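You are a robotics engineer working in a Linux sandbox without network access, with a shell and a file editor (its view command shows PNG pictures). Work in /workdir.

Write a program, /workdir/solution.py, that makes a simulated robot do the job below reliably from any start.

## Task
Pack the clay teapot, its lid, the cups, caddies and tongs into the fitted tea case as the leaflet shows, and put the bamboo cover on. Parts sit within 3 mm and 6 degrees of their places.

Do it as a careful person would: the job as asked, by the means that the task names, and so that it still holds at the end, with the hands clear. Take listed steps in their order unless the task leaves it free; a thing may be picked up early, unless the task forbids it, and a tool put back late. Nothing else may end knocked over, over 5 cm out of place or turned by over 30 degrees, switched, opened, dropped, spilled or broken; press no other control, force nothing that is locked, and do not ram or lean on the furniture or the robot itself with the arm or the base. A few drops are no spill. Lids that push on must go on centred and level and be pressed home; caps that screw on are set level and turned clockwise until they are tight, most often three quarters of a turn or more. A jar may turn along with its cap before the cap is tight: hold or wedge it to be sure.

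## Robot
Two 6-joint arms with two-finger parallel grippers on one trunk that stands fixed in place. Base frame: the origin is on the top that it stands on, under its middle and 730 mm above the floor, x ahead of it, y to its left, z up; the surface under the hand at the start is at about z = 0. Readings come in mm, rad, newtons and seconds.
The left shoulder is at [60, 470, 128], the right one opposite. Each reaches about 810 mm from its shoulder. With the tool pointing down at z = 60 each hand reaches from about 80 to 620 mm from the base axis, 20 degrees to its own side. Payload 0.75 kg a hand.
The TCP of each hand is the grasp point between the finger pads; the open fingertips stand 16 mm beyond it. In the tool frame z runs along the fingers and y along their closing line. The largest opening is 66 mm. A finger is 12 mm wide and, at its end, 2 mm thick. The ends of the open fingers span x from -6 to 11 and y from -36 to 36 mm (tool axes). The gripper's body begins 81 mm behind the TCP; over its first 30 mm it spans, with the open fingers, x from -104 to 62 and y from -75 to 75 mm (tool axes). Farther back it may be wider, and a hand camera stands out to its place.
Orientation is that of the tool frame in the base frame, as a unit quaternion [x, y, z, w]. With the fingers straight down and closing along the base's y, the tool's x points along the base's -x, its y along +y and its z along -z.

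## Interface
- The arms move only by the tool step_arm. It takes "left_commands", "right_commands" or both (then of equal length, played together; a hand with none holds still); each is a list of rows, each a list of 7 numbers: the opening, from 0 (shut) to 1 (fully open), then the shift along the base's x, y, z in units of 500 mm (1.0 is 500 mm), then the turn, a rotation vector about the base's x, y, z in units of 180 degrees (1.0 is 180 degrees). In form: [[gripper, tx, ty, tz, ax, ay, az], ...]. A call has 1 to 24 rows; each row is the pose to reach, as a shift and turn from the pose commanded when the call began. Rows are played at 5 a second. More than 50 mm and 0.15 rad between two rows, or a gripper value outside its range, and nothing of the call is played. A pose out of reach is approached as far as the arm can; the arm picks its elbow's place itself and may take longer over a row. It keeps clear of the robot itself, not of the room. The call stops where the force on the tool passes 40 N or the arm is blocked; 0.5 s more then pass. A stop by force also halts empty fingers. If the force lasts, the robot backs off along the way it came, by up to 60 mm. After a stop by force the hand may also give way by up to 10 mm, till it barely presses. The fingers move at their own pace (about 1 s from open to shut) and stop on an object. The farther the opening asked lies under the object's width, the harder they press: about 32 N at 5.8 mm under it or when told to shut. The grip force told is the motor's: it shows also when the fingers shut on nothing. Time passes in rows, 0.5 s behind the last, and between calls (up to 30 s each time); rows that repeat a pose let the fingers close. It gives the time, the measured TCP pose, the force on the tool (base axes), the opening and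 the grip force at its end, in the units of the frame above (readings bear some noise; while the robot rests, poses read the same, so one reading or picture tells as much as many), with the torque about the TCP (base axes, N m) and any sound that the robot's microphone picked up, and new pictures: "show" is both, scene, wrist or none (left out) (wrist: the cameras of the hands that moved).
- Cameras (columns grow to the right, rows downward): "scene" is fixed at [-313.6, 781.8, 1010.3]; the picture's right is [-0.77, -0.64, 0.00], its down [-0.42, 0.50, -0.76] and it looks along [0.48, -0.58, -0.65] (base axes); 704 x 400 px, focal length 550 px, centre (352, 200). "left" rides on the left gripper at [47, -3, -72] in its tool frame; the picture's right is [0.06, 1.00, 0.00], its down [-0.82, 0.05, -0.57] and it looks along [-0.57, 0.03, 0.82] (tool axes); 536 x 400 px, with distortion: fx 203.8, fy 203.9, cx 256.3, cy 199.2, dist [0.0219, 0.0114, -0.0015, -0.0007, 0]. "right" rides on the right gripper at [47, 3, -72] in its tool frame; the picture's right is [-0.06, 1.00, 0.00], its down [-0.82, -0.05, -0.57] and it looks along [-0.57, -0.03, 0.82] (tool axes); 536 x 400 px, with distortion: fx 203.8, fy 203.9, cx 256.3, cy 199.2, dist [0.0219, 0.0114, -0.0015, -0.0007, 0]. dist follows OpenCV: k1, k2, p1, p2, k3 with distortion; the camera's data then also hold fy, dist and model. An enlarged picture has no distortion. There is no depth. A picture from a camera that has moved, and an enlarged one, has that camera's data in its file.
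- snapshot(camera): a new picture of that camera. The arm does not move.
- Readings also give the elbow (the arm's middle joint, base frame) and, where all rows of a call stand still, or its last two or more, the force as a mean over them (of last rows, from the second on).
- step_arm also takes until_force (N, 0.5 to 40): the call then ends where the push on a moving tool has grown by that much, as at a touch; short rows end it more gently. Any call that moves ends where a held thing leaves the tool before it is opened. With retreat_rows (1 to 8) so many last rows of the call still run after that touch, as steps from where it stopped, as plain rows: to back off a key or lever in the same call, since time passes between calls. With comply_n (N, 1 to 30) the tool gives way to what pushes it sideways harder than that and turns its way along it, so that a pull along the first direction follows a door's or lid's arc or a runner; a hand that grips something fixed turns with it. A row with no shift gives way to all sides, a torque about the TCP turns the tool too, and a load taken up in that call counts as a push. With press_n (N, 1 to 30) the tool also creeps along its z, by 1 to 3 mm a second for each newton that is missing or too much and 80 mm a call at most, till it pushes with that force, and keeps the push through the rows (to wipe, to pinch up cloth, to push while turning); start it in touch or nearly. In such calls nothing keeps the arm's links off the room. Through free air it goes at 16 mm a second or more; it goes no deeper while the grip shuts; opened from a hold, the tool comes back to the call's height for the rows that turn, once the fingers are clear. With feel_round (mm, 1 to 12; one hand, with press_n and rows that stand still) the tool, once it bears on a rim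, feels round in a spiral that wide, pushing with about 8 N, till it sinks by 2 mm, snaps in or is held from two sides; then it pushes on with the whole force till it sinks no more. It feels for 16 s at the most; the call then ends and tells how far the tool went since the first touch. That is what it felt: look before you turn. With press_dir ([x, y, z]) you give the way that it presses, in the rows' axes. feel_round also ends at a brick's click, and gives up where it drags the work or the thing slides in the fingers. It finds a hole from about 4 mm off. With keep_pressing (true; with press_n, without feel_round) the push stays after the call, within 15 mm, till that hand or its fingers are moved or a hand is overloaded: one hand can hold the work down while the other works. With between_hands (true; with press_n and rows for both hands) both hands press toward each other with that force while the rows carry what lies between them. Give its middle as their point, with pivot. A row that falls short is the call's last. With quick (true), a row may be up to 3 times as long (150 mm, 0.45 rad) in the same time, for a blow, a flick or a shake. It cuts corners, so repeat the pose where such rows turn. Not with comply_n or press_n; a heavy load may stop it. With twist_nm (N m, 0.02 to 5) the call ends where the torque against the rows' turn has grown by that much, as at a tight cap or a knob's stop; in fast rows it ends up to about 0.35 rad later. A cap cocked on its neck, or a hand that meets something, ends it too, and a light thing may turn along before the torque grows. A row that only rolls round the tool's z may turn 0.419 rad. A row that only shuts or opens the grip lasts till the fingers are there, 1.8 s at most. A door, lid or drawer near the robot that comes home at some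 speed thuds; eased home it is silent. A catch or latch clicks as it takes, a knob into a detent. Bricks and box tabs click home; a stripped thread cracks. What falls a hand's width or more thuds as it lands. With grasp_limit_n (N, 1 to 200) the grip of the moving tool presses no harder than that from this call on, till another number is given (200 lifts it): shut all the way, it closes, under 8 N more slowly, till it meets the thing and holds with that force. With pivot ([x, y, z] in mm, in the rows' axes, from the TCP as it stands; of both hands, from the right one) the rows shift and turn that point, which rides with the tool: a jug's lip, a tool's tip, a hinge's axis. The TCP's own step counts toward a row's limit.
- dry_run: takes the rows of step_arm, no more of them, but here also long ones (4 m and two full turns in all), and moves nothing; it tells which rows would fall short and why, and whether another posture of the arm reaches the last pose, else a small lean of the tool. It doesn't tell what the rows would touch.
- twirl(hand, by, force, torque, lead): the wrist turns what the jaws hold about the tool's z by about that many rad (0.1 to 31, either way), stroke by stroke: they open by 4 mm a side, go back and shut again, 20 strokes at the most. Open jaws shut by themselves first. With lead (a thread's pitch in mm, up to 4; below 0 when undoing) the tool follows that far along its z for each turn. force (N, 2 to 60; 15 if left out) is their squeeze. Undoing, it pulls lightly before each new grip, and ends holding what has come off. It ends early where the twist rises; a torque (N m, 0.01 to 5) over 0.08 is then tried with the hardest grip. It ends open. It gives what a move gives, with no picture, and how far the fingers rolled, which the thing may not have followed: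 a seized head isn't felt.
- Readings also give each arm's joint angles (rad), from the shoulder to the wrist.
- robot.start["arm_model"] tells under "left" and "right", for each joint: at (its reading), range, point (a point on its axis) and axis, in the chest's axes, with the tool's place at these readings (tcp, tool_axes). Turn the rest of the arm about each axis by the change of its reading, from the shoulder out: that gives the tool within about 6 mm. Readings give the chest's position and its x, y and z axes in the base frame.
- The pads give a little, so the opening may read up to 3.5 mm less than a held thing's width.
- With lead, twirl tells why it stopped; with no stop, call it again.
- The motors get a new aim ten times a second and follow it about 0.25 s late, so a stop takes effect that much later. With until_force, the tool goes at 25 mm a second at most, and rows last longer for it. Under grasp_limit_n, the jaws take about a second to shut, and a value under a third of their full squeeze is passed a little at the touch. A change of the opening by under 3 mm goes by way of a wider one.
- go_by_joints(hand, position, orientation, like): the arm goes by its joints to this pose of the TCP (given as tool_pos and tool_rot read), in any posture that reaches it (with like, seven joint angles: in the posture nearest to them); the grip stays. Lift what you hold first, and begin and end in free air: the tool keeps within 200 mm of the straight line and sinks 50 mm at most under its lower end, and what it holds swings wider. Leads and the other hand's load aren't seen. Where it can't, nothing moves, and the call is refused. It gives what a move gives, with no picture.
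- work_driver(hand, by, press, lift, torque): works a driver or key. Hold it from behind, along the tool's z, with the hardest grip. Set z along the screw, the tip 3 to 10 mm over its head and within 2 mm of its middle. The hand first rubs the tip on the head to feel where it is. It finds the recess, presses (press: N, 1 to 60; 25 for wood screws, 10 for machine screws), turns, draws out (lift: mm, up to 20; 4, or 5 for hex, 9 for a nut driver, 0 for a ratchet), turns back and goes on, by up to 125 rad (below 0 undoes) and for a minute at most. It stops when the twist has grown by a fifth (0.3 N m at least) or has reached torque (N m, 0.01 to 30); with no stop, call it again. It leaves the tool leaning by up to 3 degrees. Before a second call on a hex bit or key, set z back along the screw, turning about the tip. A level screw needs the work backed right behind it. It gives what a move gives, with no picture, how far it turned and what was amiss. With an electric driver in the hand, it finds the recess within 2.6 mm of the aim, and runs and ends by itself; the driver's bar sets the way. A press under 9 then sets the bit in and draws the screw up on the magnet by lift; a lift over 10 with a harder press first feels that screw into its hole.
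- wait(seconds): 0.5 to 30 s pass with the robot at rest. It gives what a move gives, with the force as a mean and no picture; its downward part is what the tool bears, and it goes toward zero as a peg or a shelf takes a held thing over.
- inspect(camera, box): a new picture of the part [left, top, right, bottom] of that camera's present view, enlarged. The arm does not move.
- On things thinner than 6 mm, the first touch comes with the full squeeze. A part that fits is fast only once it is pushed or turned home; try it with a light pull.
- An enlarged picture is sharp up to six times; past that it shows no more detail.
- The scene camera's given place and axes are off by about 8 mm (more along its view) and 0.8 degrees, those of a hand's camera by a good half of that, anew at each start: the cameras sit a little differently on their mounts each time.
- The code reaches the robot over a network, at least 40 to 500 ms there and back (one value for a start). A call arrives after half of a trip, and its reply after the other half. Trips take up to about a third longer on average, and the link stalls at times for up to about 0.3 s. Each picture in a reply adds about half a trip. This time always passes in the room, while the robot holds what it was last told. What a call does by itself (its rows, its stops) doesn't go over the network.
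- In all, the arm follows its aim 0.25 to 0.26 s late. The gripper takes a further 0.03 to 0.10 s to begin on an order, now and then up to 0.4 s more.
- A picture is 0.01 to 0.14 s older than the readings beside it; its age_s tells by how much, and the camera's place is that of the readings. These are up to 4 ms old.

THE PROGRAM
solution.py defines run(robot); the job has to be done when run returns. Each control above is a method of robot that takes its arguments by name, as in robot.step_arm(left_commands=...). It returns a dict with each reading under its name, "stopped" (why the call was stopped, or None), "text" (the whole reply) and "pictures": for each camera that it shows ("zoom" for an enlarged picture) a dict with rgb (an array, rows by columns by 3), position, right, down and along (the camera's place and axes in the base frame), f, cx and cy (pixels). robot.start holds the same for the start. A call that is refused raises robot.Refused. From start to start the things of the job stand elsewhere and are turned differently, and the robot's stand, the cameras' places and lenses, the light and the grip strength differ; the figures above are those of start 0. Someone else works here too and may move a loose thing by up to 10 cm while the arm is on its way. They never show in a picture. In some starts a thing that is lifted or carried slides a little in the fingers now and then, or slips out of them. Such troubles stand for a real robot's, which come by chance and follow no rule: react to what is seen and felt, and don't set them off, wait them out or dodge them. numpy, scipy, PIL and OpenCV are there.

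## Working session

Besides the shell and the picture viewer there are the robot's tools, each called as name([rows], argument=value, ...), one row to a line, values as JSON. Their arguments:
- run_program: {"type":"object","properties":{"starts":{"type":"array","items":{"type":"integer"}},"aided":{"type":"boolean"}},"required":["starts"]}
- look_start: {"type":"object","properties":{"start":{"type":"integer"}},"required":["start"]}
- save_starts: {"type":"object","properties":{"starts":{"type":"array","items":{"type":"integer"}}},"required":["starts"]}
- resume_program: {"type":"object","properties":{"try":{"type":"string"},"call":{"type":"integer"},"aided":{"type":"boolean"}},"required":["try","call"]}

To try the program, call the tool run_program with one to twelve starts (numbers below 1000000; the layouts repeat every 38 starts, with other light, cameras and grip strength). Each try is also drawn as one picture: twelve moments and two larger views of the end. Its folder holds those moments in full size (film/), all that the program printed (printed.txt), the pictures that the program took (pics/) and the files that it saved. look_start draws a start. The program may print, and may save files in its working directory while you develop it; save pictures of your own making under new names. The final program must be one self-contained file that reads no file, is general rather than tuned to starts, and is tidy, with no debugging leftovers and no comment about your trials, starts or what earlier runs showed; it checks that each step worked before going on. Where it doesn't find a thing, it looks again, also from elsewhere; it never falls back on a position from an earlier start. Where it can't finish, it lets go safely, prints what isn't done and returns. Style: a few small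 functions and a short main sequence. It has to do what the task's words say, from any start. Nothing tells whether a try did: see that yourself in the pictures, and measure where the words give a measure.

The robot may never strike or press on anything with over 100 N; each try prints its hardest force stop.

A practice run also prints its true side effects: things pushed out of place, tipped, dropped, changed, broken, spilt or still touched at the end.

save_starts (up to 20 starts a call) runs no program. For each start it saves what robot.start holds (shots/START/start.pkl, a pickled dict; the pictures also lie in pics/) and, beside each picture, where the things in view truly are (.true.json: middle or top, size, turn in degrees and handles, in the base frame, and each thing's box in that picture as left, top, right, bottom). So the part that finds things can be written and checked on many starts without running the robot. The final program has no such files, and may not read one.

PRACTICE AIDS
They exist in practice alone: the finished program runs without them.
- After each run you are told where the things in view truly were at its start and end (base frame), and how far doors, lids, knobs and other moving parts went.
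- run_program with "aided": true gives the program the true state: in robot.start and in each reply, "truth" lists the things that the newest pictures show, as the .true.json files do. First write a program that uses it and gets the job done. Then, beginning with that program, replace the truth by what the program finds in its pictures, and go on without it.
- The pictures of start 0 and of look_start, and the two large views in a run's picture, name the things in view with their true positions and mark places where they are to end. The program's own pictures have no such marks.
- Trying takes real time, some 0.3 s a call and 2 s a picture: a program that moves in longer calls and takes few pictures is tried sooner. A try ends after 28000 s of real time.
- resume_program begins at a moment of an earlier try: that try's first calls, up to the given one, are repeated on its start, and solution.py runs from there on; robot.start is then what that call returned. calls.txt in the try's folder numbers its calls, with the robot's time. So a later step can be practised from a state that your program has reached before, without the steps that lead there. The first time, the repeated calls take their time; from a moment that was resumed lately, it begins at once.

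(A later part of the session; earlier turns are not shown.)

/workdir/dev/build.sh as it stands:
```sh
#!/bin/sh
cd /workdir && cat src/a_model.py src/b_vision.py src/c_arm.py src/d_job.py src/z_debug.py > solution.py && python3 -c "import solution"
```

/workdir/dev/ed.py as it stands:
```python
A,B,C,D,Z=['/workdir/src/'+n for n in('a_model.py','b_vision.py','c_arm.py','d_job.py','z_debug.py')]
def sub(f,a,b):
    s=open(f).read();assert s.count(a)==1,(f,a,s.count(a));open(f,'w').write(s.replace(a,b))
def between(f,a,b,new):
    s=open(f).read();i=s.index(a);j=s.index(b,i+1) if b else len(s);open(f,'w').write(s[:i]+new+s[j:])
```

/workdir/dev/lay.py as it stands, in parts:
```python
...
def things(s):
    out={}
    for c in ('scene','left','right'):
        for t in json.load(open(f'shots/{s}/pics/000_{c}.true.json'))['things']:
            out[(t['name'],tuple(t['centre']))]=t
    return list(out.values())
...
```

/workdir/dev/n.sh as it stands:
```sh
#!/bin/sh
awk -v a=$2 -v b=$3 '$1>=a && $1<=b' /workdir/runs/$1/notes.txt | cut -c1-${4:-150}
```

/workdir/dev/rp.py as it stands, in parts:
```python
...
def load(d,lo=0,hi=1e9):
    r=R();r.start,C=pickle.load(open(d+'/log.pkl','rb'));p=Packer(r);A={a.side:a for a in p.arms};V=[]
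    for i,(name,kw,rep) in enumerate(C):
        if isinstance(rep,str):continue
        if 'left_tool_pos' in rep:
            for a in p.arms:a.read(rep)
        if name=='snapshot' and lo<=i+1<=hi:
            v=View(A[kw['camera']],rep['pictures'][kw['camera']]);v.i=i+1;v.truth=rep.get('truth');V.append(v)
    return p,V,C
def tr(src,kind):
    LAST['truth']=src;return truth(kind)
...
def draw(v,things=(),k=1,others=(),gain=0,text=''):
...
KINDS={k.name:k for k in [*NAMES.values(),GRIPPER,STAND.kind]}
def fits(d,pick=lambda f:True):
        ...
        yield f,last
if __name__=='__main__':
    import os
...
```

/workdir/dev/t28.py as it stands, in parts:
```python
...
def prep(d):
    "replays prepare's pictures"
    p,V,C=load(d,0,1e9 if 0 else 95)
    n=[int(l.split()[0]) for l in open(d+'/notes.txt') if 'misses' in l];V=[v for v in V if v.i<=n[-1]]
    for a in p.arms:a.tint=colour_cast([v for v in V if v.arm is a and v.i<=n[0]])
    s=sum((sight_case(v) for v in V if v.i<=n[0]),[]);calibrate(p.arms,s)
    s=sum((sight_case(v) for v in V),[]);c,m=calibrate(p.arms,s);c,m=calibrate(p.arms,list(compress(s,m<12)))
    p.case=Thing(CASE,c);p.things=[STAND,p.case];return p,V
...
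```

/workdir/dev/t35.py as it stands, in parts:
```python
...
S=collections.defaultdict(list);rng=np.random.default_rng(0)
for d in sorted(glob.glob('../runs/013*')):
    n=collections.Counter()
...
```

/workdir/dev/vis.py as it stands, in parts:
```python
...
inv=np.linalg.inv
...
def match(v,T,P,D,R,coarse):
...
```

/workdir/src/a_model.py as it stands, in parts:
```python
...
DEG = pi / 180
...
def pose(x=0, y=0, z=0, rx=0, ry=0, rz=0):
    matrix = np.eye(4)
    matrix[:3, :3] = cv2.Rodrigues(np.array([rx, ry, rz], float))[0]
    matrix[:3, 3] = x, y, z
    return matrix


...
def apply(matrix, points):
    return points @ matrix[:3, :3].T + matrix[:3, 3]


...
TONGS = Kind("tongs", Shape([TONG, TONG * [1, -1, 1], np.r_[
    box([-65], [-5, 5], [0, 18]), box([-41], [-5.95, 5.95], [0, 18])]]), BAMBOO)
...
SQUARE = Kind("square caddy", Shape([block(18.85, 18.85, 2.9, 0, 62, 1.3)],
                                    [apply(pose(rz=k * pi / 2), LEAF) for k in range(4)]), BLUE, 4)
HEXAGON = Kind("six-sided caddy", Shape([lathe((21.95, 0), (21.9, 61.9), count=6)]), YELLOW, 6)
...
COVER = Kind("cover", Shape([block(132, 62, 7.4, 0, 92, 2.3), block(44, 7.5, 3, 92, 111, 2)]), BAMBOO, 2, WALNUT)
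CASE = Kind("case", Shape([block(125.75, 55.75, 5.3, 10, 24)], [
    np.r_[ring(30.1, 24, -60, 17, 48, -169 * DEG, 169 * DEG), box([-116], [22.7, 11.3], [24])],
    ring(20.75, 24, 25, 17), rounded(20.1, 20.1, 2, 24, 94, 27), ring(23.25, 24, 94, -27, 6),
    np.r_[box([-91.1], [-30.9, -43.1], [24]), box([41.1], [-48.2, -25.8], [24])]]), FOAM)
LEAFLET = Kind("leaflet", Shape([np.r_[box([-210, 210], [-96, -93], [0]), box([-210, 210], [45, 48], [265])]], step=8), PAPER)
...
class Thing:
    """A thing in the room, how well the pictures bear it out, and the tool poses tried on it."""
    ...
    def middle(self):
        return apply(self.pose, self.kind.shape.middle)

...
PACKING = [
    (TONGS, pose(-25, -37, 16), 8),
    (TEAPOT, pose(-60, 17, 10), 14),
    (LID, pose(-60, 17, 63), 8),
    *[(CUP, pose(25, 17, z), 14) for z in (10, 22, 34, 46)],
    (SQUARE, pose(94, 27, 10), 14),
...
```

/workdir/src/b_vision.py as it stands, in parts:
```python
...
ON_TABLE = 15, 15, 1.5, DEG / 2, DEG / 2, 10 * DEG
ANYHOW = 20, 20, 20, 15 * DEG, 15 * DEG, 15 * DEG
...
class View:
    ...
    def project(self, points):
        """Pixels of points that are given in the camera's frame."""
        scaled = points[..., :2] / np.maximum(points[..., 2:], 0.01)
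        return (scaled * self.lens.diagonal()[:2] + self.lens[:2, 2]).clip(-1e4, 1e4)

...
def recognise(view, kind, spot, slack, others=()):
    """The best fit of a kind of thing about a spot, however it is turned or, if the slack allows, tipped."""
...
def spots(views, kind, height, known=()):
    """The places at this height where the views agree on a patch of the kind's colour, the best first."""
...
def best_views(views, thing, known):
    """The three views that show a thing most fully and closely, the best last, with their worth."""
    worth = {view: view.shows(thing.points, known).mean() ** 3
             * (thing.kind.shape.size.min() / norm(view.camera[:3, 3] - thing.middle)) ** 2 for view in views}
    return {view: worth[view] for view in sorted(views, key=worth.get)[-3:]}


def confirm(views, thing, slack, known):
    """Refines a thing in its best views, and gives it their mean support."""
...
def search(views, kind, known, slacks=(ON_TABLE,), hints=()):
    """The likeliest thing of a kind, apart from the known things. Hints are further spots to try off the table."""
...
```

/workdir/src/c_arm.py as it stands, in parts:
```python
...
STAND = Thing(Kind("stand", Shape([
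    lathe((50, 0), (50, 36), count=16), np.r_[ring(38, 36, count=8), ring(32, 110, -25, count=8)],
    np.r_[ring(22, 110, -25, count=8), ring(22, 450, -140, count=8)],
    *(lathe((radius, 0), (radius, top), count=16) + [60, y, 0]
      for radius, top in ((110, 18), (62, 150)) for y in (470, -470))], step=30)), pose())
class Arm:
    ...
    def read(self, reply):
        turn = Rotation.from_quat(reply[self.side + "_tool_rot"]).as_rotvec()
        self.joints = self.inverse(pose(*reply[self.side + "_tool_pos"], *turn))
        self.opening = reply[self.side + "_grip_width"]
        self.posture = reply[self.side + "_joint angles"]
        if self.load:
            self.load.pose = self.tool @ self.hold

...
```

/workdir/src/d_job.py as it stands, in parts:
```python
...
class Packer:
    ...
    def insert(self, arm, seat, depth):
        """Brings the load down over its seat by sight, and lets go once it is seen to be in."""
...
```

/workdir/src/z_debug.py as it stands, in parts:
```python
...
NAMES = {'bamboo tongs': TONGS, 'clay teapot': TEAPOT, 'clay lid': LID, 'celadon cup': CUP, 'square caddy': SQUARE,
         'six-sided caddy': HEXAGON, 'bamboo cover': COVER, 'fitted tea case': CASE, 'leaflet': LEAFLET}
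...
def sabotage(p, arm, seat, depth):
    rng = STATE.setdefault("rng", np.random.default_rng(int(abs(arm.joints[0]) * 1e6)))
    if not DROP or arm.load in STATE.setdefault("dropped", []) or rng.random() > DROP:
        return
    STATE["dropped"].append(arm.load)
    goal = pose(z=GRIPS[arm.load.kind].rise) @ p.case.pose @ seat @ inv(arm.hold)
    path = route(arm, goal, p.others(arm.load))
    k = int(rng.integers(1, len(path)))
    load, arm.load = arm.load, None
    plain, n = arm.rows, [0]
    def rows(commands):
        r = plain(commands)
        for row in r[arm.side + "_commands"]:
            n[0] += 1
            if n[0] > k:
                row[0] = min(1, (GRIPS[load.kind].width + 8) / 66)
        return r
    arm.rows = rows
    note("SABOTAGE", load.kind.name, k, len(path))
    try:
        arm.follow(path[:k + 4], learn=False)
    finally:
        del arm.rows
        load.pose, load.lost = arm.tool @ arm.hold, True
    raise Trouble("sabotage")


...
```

run_program(starts=[101,102,103,104,106,107,109,110], aided=true)

```text
start 101: the program ran to its end; ended at 1725 s after 961 calls; force stops 0; side effects: tc lid broken; picture: runs/014_start101/film.png
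truly, at the start (base frame, mm): fitted tea case middle [285.0, -29.0, 12.0], turned -84.0 degrees; bamboo tongs middle [413.0, 16.0, 9.0], turned -113.0 degrees; clay teapot middle [214.0, 208.0, 30.0], turned 55.0 degrees; clay lid middle [310.0, 150.0, 13.0], turned -90.0 degrees; celadon cup middle [119.0, -263.0, 19.0], turned -82.0 degrees; celadon cup middle [167.0, -344.0, 19.0], turned 9.0 degrees; celadon cup middle [296.0, -290.0, 19.0], turned -178.0 degrees; celadon cup middle [74.0, -91.0, 19.0], turned -120.0 degrees; square caddy middle [97.0, -5.0, 31.0], turned -128.0 degrees; six-sided caddy middle [319.0, -403.0, 31.0], turned 167.0 degrees; bamboo cover middle [431.0, 259.0, 56.0], turned 179.0 degrees; leaflet middle [586.0, -169.0, 133.0], turned -91.0 degrees
truly, at the end (base frame, mm): fitted tea case middle [285.0, -29.0, 12.0], turned -84.0 degrees; bamboo tongs middle [389.0, 19.0, 8.0], turned -113.0 degrees; bamboo cover middle [286.0, -30.0, 66.0], turned 96.0 degrees
tongs: sabotage
tongs: no hand can reach it
tongs: no tongs in the expected place
tongs: no hand can reach it
tongs: no tongs in the expected place
tongs: no hand can reach it
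tongs: no tongs in the expected place
tongs: no hand can reach it
tongs: no tongs in the expected place
tongs: no tongs in the expected place
GAVE UP tongs
teapot: sabotage
lid: sabotage
lid: the fingers do not hold it
GAVE UP lid
cup: sabotage
cup: sabotage
square caddy: no square caddy in the expected place
square caddy: sabotage
six-sided caddy: sabotage
cover: sabotage
cover: no cover in the expected place
961 calls 3564 s 1144 cpu 22 troubles

start 102: the program ran to its end; ended at 1545 s after 769 calls; force stops 0; side effects: none; picture: runs/014_start102/film.png
truly, at the start (base frame, mm): fitted tea case middle [275.0, 2.0, 12.0], turned -86.0 degrees; bamboo tongs middle [413.0, 13.0, 9.0], turned -113.0 degrees; clay teapot middle [83.0, 298.0, 30.0], turned 67.0 degrees; clay lid middle [120.0, 18.0, 13.0], turned -121.0 degrees; celadon cup middle [120.0, -224.0, 19.0], turned 101.0 degrees; celadon cup middle [79.0, -321.0, 19.0], turned -35.0 degrees; celadon cup middle [202.0, 213.0, 19.0], turned 92.0 degrees; celadon cup middle [259.0, -199.0, 19.0], turned 19.0 degrees; square caddy middle [339.0, -274.0, 31.0], turned -70.0 degrees; six-sided caddy middle [318.0, -412.0, 31.0], turned -70.0 degrees; bamboo cover middle [490.0, 318.0, 56.0], turned -157.0 degrees; leaflet middle [584.0, -67.0, 133.0], turned -91.0 degrees
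truly, at the end (base frame, mm): fitted tea case middle [275.0, 2.0, 12.0], turned -86.0 degrees; bamboo tongs middle [235.0, 23.0, 25.0], turned -86.0 degrees; clay teapot middle [50.0, 242.0, 28.0], turned 44.0 degrees; celadon cup middle [292.0, -23.0, 53.0], turned 113.0 degrees; celadon cup middle [292.0, -22.0, 65.0], turned -20.0 degrees; celadon cup middle [293.0, -23.0, 41.0], turned 88.0 degrees; square caddy middle [307.0, -91.0, 41.0], turned -86.0 degrees; six-sided caddy middle [253.0, -94.0, 41.0], turned -85.0 degrees; bamboo cover middle [363.0, 122.0, 72.0], turned -154.0 degrees
tongs: sabotage
teapot: stopped in row 11 (left hand): the held thing left the tool; the commanded pose is now the measured one
teapot: there is no free way
teapot: there is no free way
teapot: no teapot in the expected place
teapot: no hand can reach it
teapot: no hand can reach it
teapot: no hand can reach it
teapot: no hand can reach it
teapot: no hand can reach it
teapot: no hand can reach it
GAVE UP teapot
lid: it does not sit right
GAVE UP lid
cup: sabotage
cup: sabotage
cup: sabotage
cup: sabotage
cover: sabotage
cover: there is no free way
cover: there is no free way
cover: there is no free way
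cover: there is no free way
cover: there is no free way
cover: there is no free way
cover: there is no free way
cover: there is no free way
cover: no cover in the expected place
GAVE UP cover
769 calls 3310 s 1100 cpu 29 troubles

start 103: the program ran to its end; ended at 1341 s after 837 calls; force stops 0; side effects: none; picture: runs/014_start103/film.png
truly, at the start (base frame, mm): fitted tea case middle [261.0, -38.0, 12.0], turned -71.0 degrees; bamboo tongs middle [466.0, -17.0, 9.0], turned 85.0 degrees; clay teapot middle [150.0, 250.0, 30.0], turned -13.0 degrees; clay lid middle [309.0, 177.0, 13.0], turned 83.0 degrees; celadon cup middle [180.0, -280.0, 19.0], turned -90.0 degrees; celadon cup middle [316.0, -445.0, 19.0], turned -136.0 degrees; celadon cup middle [384.0, -284.0, 19.0], turned -73.0 degrees; celadon cup middle [219.0, -376.0, 19.0], turned 139.0 degrees; square caddy middle [408.0, 4.0, 31.0], turned -121.0 degrees; six-sided caddy middle [413.0, -159.0, 31.0], turned -109.0 degrees; bamboo cover middle [524.0, 296.0, 56.0], turned -30.0 degrees; leaflet middle [622.0, -201.0, 133.0], turned -86.0 degrees
truly, at the end (base frame, mm): fitted tea case middle [261.0, -38.0, 12.0], turned -71.0 degrees; square caddy middle [440.0, -96.0, 19.0], turned -95.0 degrees; bamboo cover middle [262.0, -39.0, 66.0], turned -71.0 degrees
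lid: sabotage
square caddy: sabotage
square caddy: the fingers are blocked
square caddy: the fingers are blocked
square caddy: the fingers are blocked
square caddy: no square caddy in the expected place
square caddy: the fingers are blocked
square caddy: no square caddy in the expected place
square caddy: the fingers do not hold it
GAVE UP square caddy
six-sided caddy: sabotage
cover: sabotage
837 calls 2607 s 606 cpu 12 troubles

start 104: the program ran to its end; ended at 138 s after 84 calls; force stops 0; side effects: none; picture: runs/014_start104/film.png
truly, at the start (base frame, mm): fitted tea case middle [143.0, -11.0, 12.0], turned 95.0 degrees; bamboo tongs middle [438.0, -196.0, 9.0], turned -94.0 degrees; clay teapot middle [151.0, 263.0, 30.0], turned 139.0 degrees; clay lid middle [344.0, -76.0, 13.0], turned -103.0 degrees; celadon cup middle [182.0, -373.0, 19.0], turned 106.0 degrees; celadon cup middle [415.0, -317.0, 19.0], turned -173.0 degrees; celadon cup middle [11.0, -188.0, 19.0], turned -3.0 degrees; celadon cup middle [359.0, -208.0, 19.0], turned 29.0 degrees; square caddy middle [365.0, 20.0, 31.0], turned -171.0 degrees; six-sided caddy middle [261.0, -28.0, 31.0], turned 56.0 degrees; bamboo cover middle [388.0, 302.0, 56.0], turned -27.0 degrees; leaflet middle [583.0, -54.0, 133.0], turned -92.0 degrees
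truly, at the end (base frame, mm): fitted tea case middle [143.0, -11.0, 12.0], turned 95.0 degrees; bamboo tongs middle [438.0, -196.0, 9.0], turned -94.0 degrees; clay teapot middle [151.0, 263.0, 30.0], turned 139.0 degrees; clay lid middle [344.0, -76.0, 13.0], turned -103.0 degrees; celadon cup middle [182.0, -373.0, 19.0], turned 106.0 degrees; celadon cup middle [415.0, -317.0, 19.0], turned -173.0 degrees; celadon cup middle [11.0, -188.0, 19.0], turned -3.0 degrees; celadon cup middle [359.0, -208.0, 19.0], turned 29.0 degrees; square caddy middle [365.0, 20.0, 31.0], turned -171.0 degrees; six-sided caddy middle [261.0, -28.0, 31.0], turned 56.0 degrees; bamboo cover middle [388.0, 302.0, 56.0], turned -27.0 degrees
^^^^^^^^^^^^^^^^^^^^^^^^^^^^^^^^^^^^^^^^^^^^^^^^^^^^^^^^^^^
  File "solution.py", line 294, in sample
    return cv2.remap(image, pixels[..., 0], pixels[..., 1], cv2.INTER_LINEAR)
           ~~~~~~~~~^^^^^^^^^^^^^^^^^^^^^^^^^^^^^^^^^^^^^^^^^^^^^^^^^^^^^^^^^
cv2.error: OpenCV(4.12.0) /io/opencv/modules/imgproc/src/imgwarp.cpp:1703: error: (-215:Assertion failed) !_map1.empty() in function 'remap'


84 calls 330 s 66 cpu 0 troubles

start 106: the program ran to its end; ended at 1320 s after 813 calls; force stops 0; side effects: none; picture: runs/014_start106/film.png
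truly, at the start (base frame, mm): fitted tea case middle [250.0, -5.0, 12.0], turned 4.0 degrees; bamboo tongs middle [477.0, -29.0, 9.0], turned -97.0 degrees; clay teapot middle [40.0, 181.0, 30.0], turned -51.0 degrees; clay lid middle [262.0, 418.0, 13.0], turned -69.0 degrees; celadon cup middle [425.0, -232.0, 19.0], turned 37.0 degrees; celadon cup middle [269.0, 222.0, 19.0], turned -136.0 degrees; celadon cup middle [316.0, -336.0, 19.0], turned -149.0 degrees; square caddy middle [342.0, -222.0, 31.0], turned -160.0 degrees; six-sided caddy middle [172.0, -328.0, 31.0], turned -27.0 degrees; bamboo cover middle [561.0, 324.0, 56.0], turned 122.0 degrees; leaflet middle [628.0, -68.0, 133.0], turned -96.0 degrees
truly, at the end (base frame, mm): fitted tea case middle [250.0, -6.0, 12.0], turned 4.0 degrees; bamboo cover middle [250.0, -5.0, 66.0], turned -176.0 degrees
tongs: sabotage
teapot: no teapot in the expected place
cup: sabotage
cup: sabotage
cup: sabotage
cup: no cup in the expected place
cup: sabotage
six-sided caddy: sabotage
six-sided caddy: the fingers do not hold it
six-sided caddy: the fingers are blocked
six-sided caddy: the fingers are blocked
813 calls 2472 s 500 cpu 12 troubles

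start 107: the program ran to its end; ended at 182 s after 87 calls; force stops 0; side effects: none; picture: runs/014_start107/film.png
truly, at the start (base frame, mm): fitted tea case middle [289.0, 116.0, 12.0], turned -96.0 degrees; bamboo tongs middle [424.0, 62.0, 9.0], turned 110.0 degrees; clay teapot middle [218.0, 375.0, 30.0], turned -94.0 degrees; clay lid middle [154.0, 96.0, 13.0], turned 144.0 degrees; celadon cup middle [125.0, 8.0, 19.0], turned -14.0 degrees; celadon cup middle [272.0, -163.0, 19.0], turned 119.0 degrees; celadon cup middle [183.0, -109.0, 19.0], turned -170.0 degrees; celadon cup middle [165.0, -265.0, 19.0], turned 128.0 degrees; square caddy middle [354.0, -307.0, 31.0], turned 28.0 degrees; six-sided caddy middle [462.0, -166.0, 31.0], turned 165.0 degrees; bamboo cover middle [496.0, 408.0, 56.0], turned -99.0 degrees; leaflet middle [646.0, -12.0, 133.0], turned -90.0 degrees
truly, at the end (base frame, mm): fitted tea case middle [289.0, 116.0, 12.0], turned -96.0 degrees; bamboo tongs middle [424.0, 62.0, 9.0], turned 110.0 degrees; clay teapot middle [218.0, 375.0, 30.0], turned -94.0 degrees; clay lid middle [154.0, 96.0, 13.0], turned 144.0 degrees; celadon cup middle [125.0, 8.0, 19.0], turned -14.0 degrees; celadon cup middle [272.0, -163.0, 19.0], turned 119.0 degrees; celadon cup middle [183.0, -109.0, 19.0], turned -170.0 degrees; celadon cup middle [165.0, -265.0, 19.0], turned 128.0 degrees; square caddy middle [354.0, -307.0, 31.0], turned 28.0 degrees; six-sided caddy middle [462.0, -166.0, 31.0], turned 165.0 degrees; bamboo cover middle [496.0, 408.0, 56.0], turned -99.0 degrees; leaflet middle [646.0, -12.0, 133.0], turned -90.0 degrees
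^^^^^^^^^^^^^^^^^^^^^^^^^^^^^^^^^^^^^^^^^^^^^^^^^^^^^^^^^^^
  File "solution.py", line 294, in sample
    return cv2.remap(image, pixels[..., 0], pixels[..., 1], cv2.INTER_LINEAR)
           ~~~~~~~~~^^^^^^^^^^^^^^^^^^^^^^^^^^^^^^^^^^^^^^^^^^^^^^^^^^^^^^^^^
cv2.error: OpenCV(4.12.0) /io/opencv/modules/imgproc/src/imgwarp.cpp:1703: error: (-215:Assertion failed) !_map1.empty() in function 'remap'


87 calls 346 s 61 cpu 0 troubles

start 109: the program ran to its end; ended at 2366 s after 1380 calls; force stops 1, the hardest at 40 N; side effects: none; picture: runs/014_start109/film.png
truly, at the start (base frame, mm): fitted tea case middle [278.0, 100.0, 12.0], turned -91.0 degrees; bamboo tongs middle [386.0, 45.0, 9.0], turned 76.0 degrees; clay teapot middle [287.0, 345.0, 30.0], turned -102.0 degrees; clay lid middle [89.0, 40.0, 13.0], turned 79.0 degrees; celadon cup middle [120.0, -170.0, 19.0], turned -7.0 degrees; celadon cup middle [164.0, -261.0, 19.0], turned -124.0 degrees; celadon cup middle [266.0, -340.0, 19.0], turned 153.0 degrees; celadon cup middle [424.0, -121.0, 19.0], turned 83.0 degrees; square caddy middle [134.0, -29.0, 31.0], turned 106.0 degrees; six-sided caddy middle [316.0, -205.0, 31.0], turned 117.0 degrees; bamboo cover middle [538.0, 344.0, 56.0], turned 162.0 degrees; leaflet middle [622.0, -103.0, 133.0], turned -91.0 degrees
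truly, at the end (base frame, mm): fitted tea case middle [278.0, 100.0, 12.0], turned -91.0 degrees; celadon cup middle [131.0, -255.0, 20.0], turned -105.0 degrees; bamboo cover middle [278.0, 99.0, 66.0], turned 88.0 degrees
tongs: it does not sit right
tongs: sabotage
GAVE UP tongs
teapot: sabotage
lid: sabotage
cup: sabotage
GAVE UP cup
cup: the fingers do not hold it
cup: it does not sit right
cup: it does not sit right
cup: stopped in row 4 (right hand): the force on the tool passed its limit at 40 N (the readings are from after the stop); the commanded pose is now the measured one
cup: no cup in the expected place
cup: no cup in the expected place
cup: the fingers do not hold it
cup: the fingers do not hold it
cup: sabotage
cup: the fingers do not hold it
GAVE UP cup
cup: sabotage
cup: it does not sit right
cup: the fingers do not hold it
cup: the fingers do not hold it
cup: no cup in the expected place
cup: no cup in the expected place
cup: the fingers do not hold it
cup: the fingers are blocked
cup: the fingers are blocked
cup: no cup in the expected place
GAVE UP cup
square caddy: sabotage
six-sided caddy: sabotage
cover: sabotage
cover: no cover in the expected place
1380 calls 4190 s 1214 cpu 35 troubles

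start 110: the program ran to its end; ended at 1131 s after 963 calls; force stops 0; side effects: none; picture: runs/014_start110/film.png
truly, at the start (base frame, mm): fitted tea case middle [309.0, -83.0, 12.0], turned -93.0 degrees; bamboo tongs middle [142.0, -138.0, 9.0], turned -125.0 degrees; clay teapot middle [196.0, 287.0, 30.0], turned 148.0 degrees; clay lid middle [346.0, 170.0, 13.0], turned -24.0 degrees; celadon cup middle [200.0, 149.0, 19.0], turned 62.0 degrees; celadon cup middle [242.0, -325.0, 19.0], turned 79.0 degrees; celadon cup middle [296.0, -446.0, 19.0], turned 22.0 degrees; celadon cup middle [105.0, -270.0, 19.0], turned -36.0 degrees; square caddy middle [159.0, 4.0, 31.0], turned -160.0 degrees; six-sided caddy middle [504.0, -348.0, 31.0], turned 74.0 degrees; bamboo cover middle [563.0, 228.0, 56.0], turned -176.0 degrees; leaflet middle [646.0, -153.0, 133.0], turned -88.0 degrees
truly, at the end (base frame, mm): fitted tea case middle [309.0, -83.0, 12.0], turned -93.0 degrees; bamboo cover middle [310.0, -84.0, 66.0], turned 88.0 degrees
teapot: no teapot in the expected place
lid: sabotage
cup: sabotage
cup: sabotage
cup: there is no free way
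square caddy: sabotage
cover: sabotage
cover: the fingers are blocked
cover: no cover in the expected place
963 calls 2411 s 498 cpu 9 troubles
```

```bash
cd /workdir; for s in 104 107; do grep -v "^    " runs/014_start$s/notes.txt | grep -v wrapped | cut -c1-200 | tail -22; done
```

```text
42 misses [9.3 2.4 1.2 1.  5.3 4.6 1.8] [142.41 -10.85   1.63]
42 FOUND leaflet 0.58 [546. -57. 133.] tilt 0
42 FOUND cover 0.80 [383. 294.  55.] tilt 0 TRUE [388. 302.  56.] 0
84 misses [12.4  4.1  2.2  3.9  6.8  6.   3.1  3.6  1.5  2.3  2.7  2.   1.9  1.8  1.8  1.7  1.3  1.6  1.8  5.1] [139.44 -12.17   1.63]
84 misses [12.4  4.1  2.2  3.9  6.8  6.   3.1  3.6  1.5  2.3  2.7  2.   1.9  1.8  1.8  1.7  1.3  1.6  1.8  5.1] [139.44 -12.17   1.63]
84 misses [4.1 2.9 3.5 6.7 6.  3.1 3.6 1.5 2.2 2.7 2.  1.9 1.8 2.  1.7 1.2 1.8 1.8 4.3] [138.99 -11.67   1.63]
84 CRASH Traceback (most recent call last):
  File "solution.py", line 1274, in run
  File "solution.py", line 1096, in run
  File "solution.py", line 911, in prepare
  File "solution.py", line 906, in explore
  File "solution.py", line 862, in find
  File "solution.py", line 502, in search
  File "solution.py", line 449, in recognise
  File "solution.py", line 449, in <genexpr>
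  File "solution.py", line 385, in fit
  File "solution.py", line 350, in shows
  File "solution.py", line 294, in sample
cv2.error: OpenCV(4.12.0) /io/opencv/modules/imgproc/src/imgwarp.cpp:1703: error: (-215:Assertion failed) !_map1.empty() in function 'remap'


42 misses [1.6 1.7 2.2 1.4 0.6 1.2 1.1] [286.59 116.9   -1.68]
42 FOUND leaflet 0.97 [622. -14. 133.] tilt 0
42 FOUND cover 0.96 [498. 409.  57.] tilt 0 TRUE [496. 408.  56.] 0
87 misses [2.9 2.8 2.4 2.1 2.2 2.9 1.9 1.5 3.1 2.3 2.8 1.4 1.4 1.  4.7 1.8 2.1 1.4 1.9 2.5 3.1] [285.78 116.77  -1.68]
87 misses [2.9 2.8 2.4 2.1 2.2 2.9 1.9 1.5 3.1 2.3 2.8 1.4 1.4 1.  4.7 1.8 2.1 1.4 1.9 2.5 3.1] [285.78 116.77  -1.68]
87 misses [2.9 2.8 2.4 2.1 2.2 2.9 1.9 1.5 3.1 2.3 2.8 1.4 1.4 1.  4.7 1.8 2.1 1.4 1.9 2.5 3.1] [285.78 116.77  -1.68]
87 CRASH Traceback (most recent call last):
  File "solution.py", line 1274, in run
  File "solution.py", line 1096, in run
  File "solution.py", line 911, in prepare
  File "solution.py", line 906, in explore
  File "solution.py", line 862, in find
  File "solution.py", line 502, in search
  File "solution.py", line 449, in recognise
  File "solution.py", line 449, in <genexpr>
  File "solution.py", line 385, in fit
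  File "solution.py", line 350, in shows
  File "solution.py", line 294, in sample
cv2.error: OpenCV(4.12.0) /io/opencv/modules/imgproc/src/imgwarp.cpp:1703: error: (-215:Assertion failed) !_map1.empty() in function 'remap'
```

```bash
cd /workdir; for d in runs/014*; do echo $d; grep "SABOTAGE\|FOUND" $d/notes.txt | awk '$1>100' | grep -A1 SABOT | grep -v "^--" | paste - - | sed 's/SABOTAGE//; s/[0-9]* FOUND [a-z -]*//' | tr -s ' '; done
```

```text
runs/014_start101
101 tongs 3 8	0.60 [397. 24. 5.] tilt 86 TRUE [389. 19. 8.] 90
412 teapot 19 22	0.63 [289. 55. 55.] tilt 0 TRUE [286. 57. 54.] 0
471 lid 6 12	0.68 [299. 30. 77.] tilt 1 TRUE [ -9362. 7606. -60732.] 99
558 cup 8 11	0.78 [237. -65. 43.] tilt 0 TRUE [234. -64. 43.] 0
687 cup 12 16	0.76 [ 201. -108. 18.] tilt 0 TRUE [ 199. -108. 19.] 0
762 square caddy 4 13	0.85 [159. -65. 29.] tilt 0 TRUE [156. -66. 31.] 0
828 six-sided caddy 1 12	0.87 [ 322. -404. 29.] tilt 0 TRUE [ 321. -402. 31.] 0
890 cover 1 32	0.56 [406. 279. 74.] tilt 89 TRUE [429. 260. 56.] 0
runs/014_start102
101 tongs 2 9	0.72 [415. 6. 8.] tilt 0 TRUE [410. 8. 9.] 0
162 teapot 18 43	0.60 [ 64. 241. 32.] tilt 53 TRUE [ 50. 242. 28.] 90
369 cup 7 9	0.65 [288. -67. 41.] tilt 2 TRUE [285. -67. 43.] 0
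428 cup 9 19	0.76 [128. 30. 18.] tilt 0 TRUE [124. 32. 19.] 0
487 cup 5 14	0.67 [ 141. -106. 16.] tilt 70 TRUE [ 136. -105. 20.] 72
546 cup 13 32	0.81 [131. -63. 18.] tilt 0 TRUE [127. -61. 19.] 0
681 cover 15 40	0.52 [320. 112. 84.] tilt 154 TRUE [360. 127. 72.] 7
runs/014_start103
167 lid 7 11	0.87 [381. 63. 12.] tilt 0 TRUE [381. 68. 13.] 0
354 square caddy 1 16	0.33 [376. -48. 31.] tilt 0 TRUE [379. -44. 19.] 90
690 six-sided caddy 11 16	0.87 [ 305. -242. 29.] tilt 0 TRUE [ 307. -238. 31.] 0
752 cover 3 27	0.00 [ 0. 0. 56.] tilt 0 TRUE [524. 296. 56.] 0
runs/014_start104
runs/014_start106
101 tongs 14 27	0.89 [ 282. -135. 8.] tilt 0 TRUE [ 288. -139. 9.] 180
241 cup 2 10	0.81 [253. 236. 18.] tilt 0 TRUE [261. 234. 19.] 0
301 cup 8 12	0.70 [236. -85. 18.] tilt 0 TRUE [243. -88. 19.] 0
362 cup 4 12	0.43 [ 354. -152. 22.] tilt 126 TRUE [ 361. -155. 20.] 72
503 cup 20 43	0.81 [299. -76. 19.] tilt 0 TRUE [307. -82. 19.] 0
602 six-sided caddy 15 21	0.88 [ 306. -156. 29.] tilt 0 TRUE [ 312. -157. 31.] 0
runs/014_start107
runs/014_start109
144 tongs 1 3	0.44 [ -54. -207. 24.] tilt 104 TRUE [241. 125. 25.] 0
239 teapot 1 9	0.79 [287. 351. 27.] tilt 0 TRUE [286. 348. 30.] 0
296 lid 3 10	0.83 [91. 49. 12.] tilt 1 TRUE [89. 48. 13.] 0
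387 cup 8 15	0.40 [293. 74. 54.] tilt 159 TRUE [192. -73. 20.] 72
790 cup 1 3	0.59 [295. 78. 78.] tilt 177 TRUE [ 131. -255. 20.] 72
839 cup 3 18	0.69 [ 315. -347. 17.] tilt 72 TRUE [ 307. -350. 20.] 72
1142 square caddy 2 17	0.73 [139. -24. 30.] tilt 0 TRUE [136. -27. 31.] 0
1214 six-sided caddy 9 10	0.87 [241. 32. 43.] tilt 88 TRUE [238. 29. 43.] 90
1314 cover 10 31	0.83 [429. 209. 67.] tilt 47 TRUE [450. 217. 68.] 13
runs/014_start110
185 lid 7 9	0.82 [403. 127. 12.] tilt 0 TRUE [402. 128. 13.] 0
247 cup 2 17	0.76 [ 269. -304. 17.] tilt 71 TRUE [ 267. -302. 20.] 72
348 cup 8 16	0.42 [ 165. -189. 28.] tilt 156 TRUE [ 166. -179. 20.] 72
718 square caddy 13 17	0.43 [ 250. -144. 55.] tilt 21 TRUE [ 255. -151. 55.] 0
870 cover 9 39	0.62 [471. 161. 65.] tilt 39 TRUE [530. 151. 56.] 0
```

```bash
cd /workdir/dev; cat > t36.py <<'EOF'
from rp import *
import re
# builds a data set of relocation episodes: views, known things, truth
E=[]
for d in sorted(glob.glob('../runs/013*')+glob.glob('../runs/014*'))+sys.argv[1:]:
    N=open(d+'/notes.txt').read().split('\n');F=pickle.load(open(d+'/fits.pkl','rb'))
    ev=[];armed=False
    for l in N:
        if 'TROUBLE' in l and 'free way' not in l:armed=int(l.split()[0])
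        m=re.match(r'(\d+) FOUND ([a-z -]+) ',l)
        if m and armed:ev.append((armed,int(m[1]),m[2]));armed=False
    if not ev:continue
    start,C=pickle.load(open(d+'/log.pkl','rb'));seen=set()
    for a,b,name in ev:
        p,V,_=load(d,a+1,b)
        if not V:print(d,a,name,'no views');continue
        for f in F:
            arm=[x for x in p.arms if x.side==C[f['i']-1][1]['camera']][0];arm.offsets,arm.mount,arm.tint=f['offsets'],f['mount'],f['tint']
        f=[f for f in F if f['i']<=a and f['kind']==name]
        if not f:continue
        f=f[-1];T=list({(t['name'],tuple(t['centre'])):t for v in V[-1:] for t in v.truth or []}.values())
        known=[(n,P) for n,P in f['others']]
        g=[g for g in F if g['i']<=a and g['kind']=='case']
        if 'case' not in dict(known):known=[('case',f['case'])]+[(n,P) for n,P in g[-1]['others'] if not(n==name and norm((P-f['pose'])[:3,3])<9)]
        allT=[t for c in C[:60] if isinstance(c[2],dict) for t in c[2].get('truth') or []];G=f['case']@inv(tr(allT,CASE)[0].pose)
        cand=[t for t in T if NAMES.get(t['name']) is KINDS[name] and all(n!=name or norm(Thing(KINDS[n],P).middle-apply(G,np.array(t['centre'])))>9 for n,P in known)]
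        if not cand:print(d,a,name,'not in view');continue
        t=cand[0];key=(name,tuple(np.array(t['centre'])//4))
        if key in seen:continue
        seen.add(key)
        for x in p.arms:x.robot=None
        E.append(dict(d=d[-3:],i=a,name=name,V=V,known=known,true=apply(G,np.array(t['centre'],float)),tilt=t['tilt'],case=f['case'],seat=f['seat']))
pickle.dump(E,open('episodes.pkl','wb'));print(len(E))
EOF
python3 t36.py; cat > t37.py <<'EOF'
from rp import *
for d,name in(('013_start45','clay lid'),('013_start97','bamboo cover'),('014_start106','clay teapot'),('014_start110','clay teapot'),('014_start101','square caddy'),('013_start70','bamboo tongs'),('013_start90','bamboo tongs')):
    s,C=pickle.load(open('../runs/'+d+'/log.pkl','rb'));last=None
    for i,c in enumerate(C):
        for t in (c[2].get('truth') or []) if c[0]=='snapshot' else []:
            if t['name']==name:
                if last and norm(np.subtract(last[1],t['centre']))>8:print(d,name,last,i+1,t['centre']);break
                last=(i+1,t['centre'])
        else:continue
        break
EOF
python3 t37.py; grep -h "TROUBLE no" ../runs/014_start1{01,06,10}/notes.txt | grep "teapot\|square" | cut -c1-60
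```

```text
../runs/014_start103 753 cover no views
../runs/014_start109 119 tongs not in view
57
013_start45 clay lid (174, [246.0, 192.0, 13.0]) 176 [252.0, 203.0, 13.0]
013_start97 bamboo cover (569, [566.0, 268.0, 56.0]) 576 [318.0, 50.0, 157.0]
014_start106 clay teapot (151, [40.0, 181.0, 30.0]) 153 [-16.0, 221.0, 30.0]
014_start110 clay teapot (119, [196.0, 287.0, 30.0]) 125 [156.0, 284.0, 30.0]
014_start101 square caddy (736, [97.0, -5.0, 31.0]) 738 [144.0, -50.0, 31.0]
013_start70 bamboo tongs (91, [363.0, 75.0, 9.0]) 93 [359.0, 62.0, 9.0]
013_start90 bamboo tongs (93, [447.0, -121.0, 9.0]) 95 [414.0, -199.0, 9.0]
738 TROUBLE no square caddy in the expected place ['pack', '
153 TROUBLE no teapot in the expected place ['pack', 'bring'
127 TROUBLE no teapot in the expected place ['pack', 'bring'
```

```bash
cd /workdir/dev; cat > t38.py <<'EOF'
from rp import *
import multiprocessing as mp
E=pickle.load(open('episodes.pkl','rb'))
def one(k):
    e=E[k];K=KINDS[e['name']];known=[Thing(KINDS[n],P) for n,P in e['known']];t0=time.time()
    seat=e['case']@(e['seat'] if e['seat'] is not None and any(k is K and norm((s-e['seat'])[:3,3])<4 for k,s,_ in PACKING) else [s for k,s,_ in PACKING if k is K][0])
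    r=S.search(e['V'],K,known,(ON_TABLE,ANYHOW),[apply(seat,K.shape.middle)]) if 'old' in sys.argv else S.search_fallen(e['V'],K,known,seat)
    err=norm(r.middle-e['true']);tilt=np.arccos(r.pose[2,2].clip(-1,1))/DEG;dt=abs(tilt-e['tilt'])
    if K in(TONGS,HEXAGON,SQUARE):dt=min(dt,abs(180-tilt-e['tilt']))
    ok=err<9 and dt<10
    return ok,k,'%d %s/%d %s true tilt %d z %d: sup %.2f err %d tilt %d %s'%(k,e['d'],e['i'],e['name'],e['tilt'],e['true'][2],r.support,err,tilt,'' if ok else 'BAD'),r.support,time.time()-t0,r.pose
if __name__=='__main__':
    ks=[int(a) for a in sys.argv[1:] if a.isdigit()]
    Rs=mp.Pool(2).map(one,ks or range(len(E)),1)
    for r in Rs:
        if not r[0] or r[3]<.55 or ks:print(r[2])
    print(sum(r[0] for r in Rs),len(Rs),'time',np.mean([r[4] for r in Rs]).round())
    if ks:
        rows=[]
        for r in Rs:
            e=E[r[1]];ims=[]
            for v in (e['V']*3)[:3]:
                im=cv2.copyMakeBorder(draw(v,[Thing(KINDS[e['name']],r[5])],3),900,900,900,900,0);w=500 if e['name']=='cover' else 150
                x,y=(np.clip(v.project(apply(inv(v.camera),e['true'])),0,[535,399])*3+900).astype(int);ims.append(cv2.resize(im[y-w:y+w,x-w:x+w],(220,220),interpolation=cv2.INTER_AREA))
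            cv2.putText(ims[0],str(r[1]),(4,16),0,.5,(0,255,255),1);rows.append(np.vstack(ims))
        cv2.imwrite('a.png',np.hstack(rows))
EOF
python3 - <<'EOF'
import sys;sys.path.insert(0,'/workdir/dev')
from ed import *
sub(B,'''    return cv2.remap(image, pixels[..., 0], pixels[..., 1], cv2.INTER_LINEAR)''','''    return cv2.remap(image, pixels[..., 0], pixels[..., 1], cv2.INTER_LINEAR) if pixels.size else pixels[..., 0]''')
EOF
./build.sh; export OMP_NUM_THREADS=1; python3 t38.py old
```

```text
Still running in the background as job /tmp/bash_jobs.1000/5b6aca619d51 (pid 6256).
```

```bash
cat /tmp/bash_jobs.1000/5b6aca619d51/stdout; tail -3 /tmp/bash_jobs.1000/5b6aca619d51/stderr
```

```text
6 t94/308 cup true tilt 72 z 20: sup 0.36 err 12 tilt 149 BAD
8 t97/500 cover true tilt 0 z 56: sup 0.00 err 339 tilt 0 BAD
11 101/472 lid true tilt 99 z -60702: sup 0.68 err 62035 tilt 1 BAD
19 102/163 teapot true tilt 90 z 27: sup 0.60 err 7 tilt 53 BAD
20 102/278 lid true tilt 0 z 22: sup 0.27 err 3 tilt 11 BAD
25 102/682 cover true tilt 7 z 73: sup 0.69 err 48 tilt 154 BAD
27 103/355 square caddy true tilt 90 z 19: sup 0.33 err 11 tilt 0 BAD
28 103/575 square caddy true tilt 90 z 20: sup 0.45 err 12 tilt 27 BAD
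29 103/599 square caddy true tilt 90 z 20: sup 0.45 err 20 tilt 7 BAD
35 106/363 cup true tilt 72 z 20: sup 0.43 err 3 tilt 126 BAD
40 109/145 tongs true tilt 0 z 24: sup 0.44 err 448 tilt 104 BAD
43 109/388 cup true tilt 72 z 19: sup 0.37 err 8 tilt 106 BAD
44 109/565 cup true tilt 0 z 41: sup 0.37 err 339 tilt 70 BAD
45 109/791 cup true tilt 0 z 40: sup 0.36 err 340 tilt 70 BAD
46 109/922 cup true tilt 17 z 44: sup 0.47 err 34 tilt 159 BAD
49 109/1315 cover true tilt 13 z 68: sup 0.83 err 25 tilt 47 BAD
53 110/349 cup true tilt 72 z 21: sup 0.42 err 9 tilt 156 BAD
54 110/719 square caddy true tilt 0 z 55: sup 0.41 err 8 tilt 21 BAD
55 110/871 cover true tilt 0 z 55: sup 0.61 err 36 tilt 39 BAD
38 57 time 21.0
```

```bash
cd /workdir/dev; export OMP_NUM_THREADS=1; python3 t38.py old 8 25 49 55 40 27; python3 - <<'EOF'
from t38 import *
print([(k,len(E[k]['V'])) for k in (8,25,49,55,40,27)])
EOF
./n.sh 013_start97 492 575 150 | grep -v glide | head -20
```

```text
8 t97/500 cover true tilt 0 z 56: sup 0.00 err 339 tilt 0 BAD
25 102/682 cover true tilt 7 z 73: sup 0.69 err 48 tilt 154 BAD
49 109/1315 cover true tilt 13 z 68: sup 0.83 err 25 tilt 47 BAD
55 110/871 cover true tilt 0 z 55: sup 0.61 err 36 tilt 39 BAD
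40 109/145 tongs true tilt 0 z 24: sup 0.44 err 448 tilt 104 BAD
27 103/355 square caddy true tilt 90 z 19: sup 0.33 err 11 tilt 0 BAD
0 6 time 19.0
[(8, 2), (25, 1), (49, 1), (55, 1), (40, 3), (27, 3)]
492 SECOND six-sided caddy 0.77 -> 0.81 3 (0.3 0.6 0.1 | -0.3 0.1 0.1)
493 PLAN cover right lean -30.00 [ 2.51 -0.31  2.39  0.48  0.68 -0.93] [ 1.03  0.52  1.27  0.33  0.92 -0.7 ]
496  see case 0.66 (0.3 -0.3 1.2 | -0.0 -0.1 0.2)
500  see cover 0.05 (-0.4 -3.1 -0.3 | 0.0 0.0 -1.4)
500 TROUBLE no cover in the expected place ['pack', 'bring', 'take', 'see']
500 TROUBLE there is no free way ['circle', 'look_from', 'travel', 'route']
500 TROUBLE there is no free way ['circle', 'look_from', 'travel', 'route']
506 FOUND cover 0.00 [ 0.  0. 56.] tilt 0 TRUE [566. 268.  56.] 0
547 FOUND cover 0.97 [561. 275.  57.] tilt 0 TRUE [566. 268.  56.] 0
558 FOUND cover 0.90 [561. 275.  56.] tilt 0 TRUE [566. 268.  56.] 0
559 PLAN cover left lean -20.00 [-0.46  0.48  1.31  0.26  1.1  -0.83] [-0.94  0.28  1.59 -0.24  0.99  0.72]
562  see case 0.46 (-0.1 0.3 0.8 | 0.0 -0.0 -0.3)
565  see cover 0.95 (-0.2 -0.9 -1.0 | 0.1 0.2 -0.1)
567  see cover 0.90 (0.4 0.1 0.8 | 0.0 0.1 0.1)
569  see cover 0.89 (-0.2 -0.8 0.9 | -0.3 0.2 0.1)
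571   shut 15.60
```

View /workdir/dev/a.png

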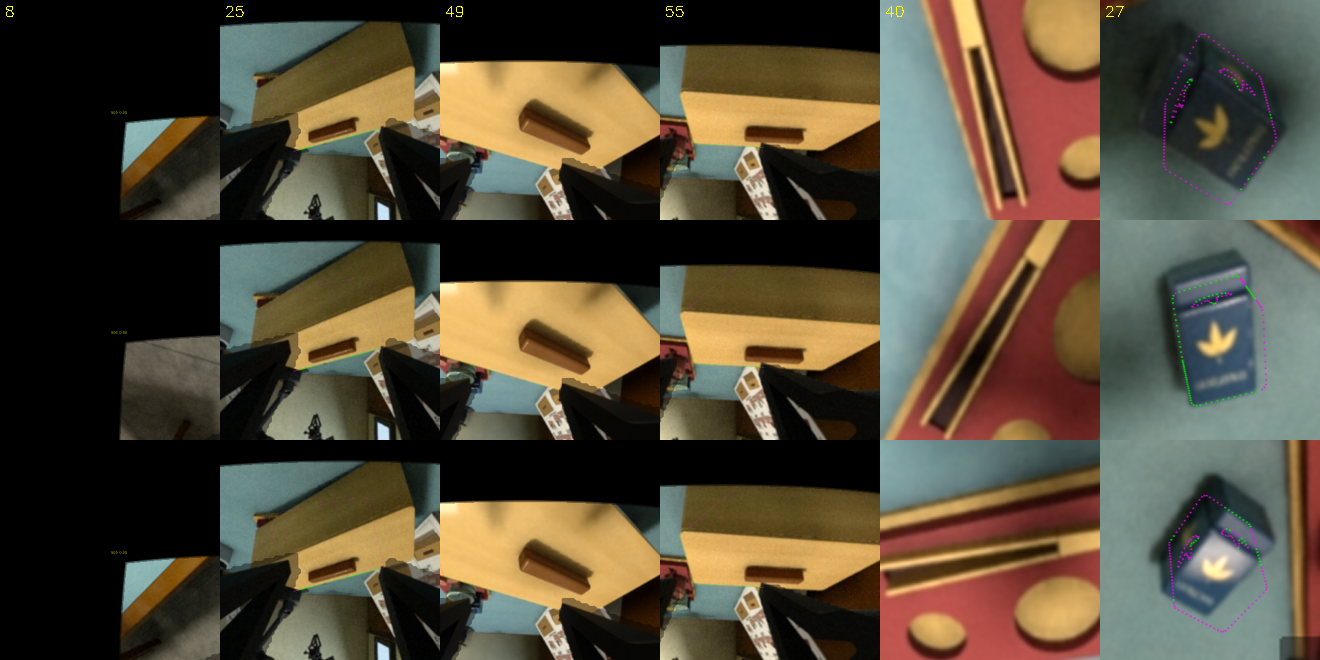

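```bash
cd /workdir; cat > dev/t39.py <<'EOF'
import sys,re,glob,numpy as np
for d in sorted(sum([glob.glob('/workdir/runs/%s_*'%a) for a in sys.argv[1:]],[])):
    row=[]
    for l in open(d+'/notes.txt'):
        if ' PLAN' in l:break
        m=re.match(r'(\d+) FOUND ([a-z -]+) ([\d.]+) \[(.*?)\] tilt \d+( TRUE \[(.*?)\])?',l)
        if m:
            e=np.linalg.norm(np.array(m[4].split(),float)-np.array(m[6].split(),float)) if m[5] else 0
            row.append('%s%d%s'%(m[2][:2],100*float(m[3]),'/E%d'%e if e>(45 if m[2]=='leaflet' else 25) else ''))
    print(d[-3:],*row)
EOF
python3 dev/t39.py 013 014; grep "FOUND cover" runs/013_start97/notes.txt | head -2
```

```text
100 le81 co95 le94 co95 te62 li85 cu77 cu72 cu64 cu63 si92 sq65 to72
t15 le72 co93 le89 co93 te83 li86 cu72 cu66 cu64 cu59 si95 sq75 to71
t45 le92 co90 le95 co91 te73 li81 cu57 cu57 cu54 cu53 si84 sq74 to60
t50 le86 co91 le99 co91 te76 li85 cu88 cu88 cu77 cu72 si93 sq62 to84
t55 le75 co94 le86 co95 te77 li88 cu74 cu64 cu62 cu56 si79 sq57 to76
rt7 le77 co94 le98 co95 te73 li83 cu67 cu66 cu65 cu60 si87 sq77 to66
t70 le85 co95 le90 co95 te68 li84 cu78 cu65 cu56 cu54 si87 sq64 to65
t87 le97 co89 le98 co90 te69 li83 cu90 cu78 cu78 cu67 si94 sq65 to88
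t90 le90 co93 le97 co94 te66 li87 cu86 cu64 cu62 cu56 si81 sq65 to67
t92 le83 co92 le91 co91 te66 li84 cu78 cu75 cu74 cu74 si85 sq72 to74
t94 le82 co93 le93 co91 te62 li84 cu79 cu79 cu77 cu63 si78 sq85 to82
t97 le70 co96 le92 co48/E995 te65 li83 cu71 cu68 cu66 cu59 si90 sq60 to60
101 le86 co88 le55 co88 te71 li86 cu77 cu73 cu73 cu67 si90 sq67 to76
102 le73 co94 le91 co94 te77 li86 cu78 cu77 cu73 cu72 si81 sq76 to82
103 le90 co94 le94 co92 te72 li82 cu67 cu66 cu66 cu65 si95 sq81 to57
104 le57 co80
106 le91 co94 le75 co94 te72 li81 cu85 cu75 cu71 cu69 si72 sq81 to69
107 le97 co96
109 le96 co90 le99 co89 te69 li87 cu78 cu76 cu72 cu71 si75 sq85 to80
110 le79 co89 le87 co90 te70 li85 cu66 cu62 cu59 cu56 si87 sq72 to70
42 FOUND cover 0.96 [559. 278.  58.] tilt 0 TRUE [566. 268.  56.] 0
87 FOUND cover 0.48 [-226. -335.   55.] tilt 0 TRUE [566. 268.  56.] 0
```

```bash
cd /workdir/dev; cat t28.py | head -20
```

```text
from rp import *
def prep(d):
    "replays prepare's pictures"
    p,V,C=load(d,0,1e9 if 0 else 95)
    n=[int(l.split()[0]) for l in open(d+'/notes.txt') if 'misses' in l];V=[v for v in V if v.i<=n[-1]]
    for a in p.arms:a.tint=colour_cast([v for v in V if v.arm is a and v.i<=n[0]])
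    s=sum((sight_case(v) for v in V if v.i<=n[0]),[]);calibrate(p.arms,s)
    s=sum((sight_case(v) for v in V),[]);c,m=calibrate(p.arms,s);c,m=calibrate(p.arms,list(compress(s,m<12)))
    p.case=Thing(CASE,c);p.things=[STAND,p.case];return p,V
if __name__=='__main__':
  p,V=prep('../runs/'+sys.argv[1]);K=LEAFLET;t=tr(V[-1].truth,K) or tr(V[0].truth,K) or [x for v in V for x in tr(v.truth,K)];print(t[0].middle);ims=[]
  for spot in spots(V,K,3,p.things):
    points=Thing(K,pose(*spot)).points
    worth={v:v.shows(points,p.things).mean()**3/norm(v.camera[:3,3]-points[0])**2 for v in V}
    for v in sorted(V,key=worth.get)[-3:]:
        r=recognise(v,K,spot,p.things);print(spot,v.i,r.middle,r.support);ims.append(draw(v,[r],.8))
  cv2.imwrite('a.png',np.vstack([np.hstack(ims[k:k+3]) for k in range(0,len(ims),3)]))
```

```bash
cd /workdir/dev; export OMP_NUM_THREADS=1; cat > t40.py <<'EOF'
from t28 import *
def cached(d):
    try:p,V=pickle.load(open(d+'/prep.pkl','rb'));p.case.kind=CASE
    except Exception:
        p,V=prep(d);p.things=[]
        for a in p.arms:a.robot=None
        pickle.dump((p,V),open(d+'/prep.pkl','wb'))
    p.things=[STAND,p.case];return p,V
if __name__=='__main__':
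    p,V=cached('../runs/013_start97');p.things.append(search(V,LEAFLET,p.things));K=COVER;ims=[]
    for W in(V[:12],V):
      for spot in spots(W,K,55,p.things)[:6]:
        print(spot,[(v.i,(r:=recognise(v,K,spot,ON_TABLE,p.things)).middle.round(),round(r.support,2),round(confirm(W,r,ON_TABLE,p.things).support,2)) for v in list(best_views(W,Thing(K,pose(*spot-K.shape.middle)),p.things))[-2:]] if spot[0]>400 and spot[1]>100 else '')
EOF
python3 t40.py | sed 's/np.float64//g; s/array//g'; df -h /workdir | tail -1; du -sh ../runs
```

```text
[512. 264.  55.] [(13, ([565., 276.,  58.]), (0.99), (0.97)), (7, ([537., 267.,  57.]), (0.53), (0.96))]
[ 540. -196.   55.] 
[296. -20.  55.] 
[-80. 140.  55.] 
[ 280. -540.   55.] 
[-80. -84.  55.] 
[512. 272.  55.] [(7, ([479., 318.,  54.]), (0.32), (0.27)), (84, ([515., 190.,  55.]), (0.43), (0.33))]
[ 532. -172.   55.] 
[ -80. -284.   55.] 
[ 424. -540.   55.] 
[-80. 100.  55.] 
[308.  40.  55.] 
/dev/vda        252G   12G   70G  14% /
8.1G	../runs
```

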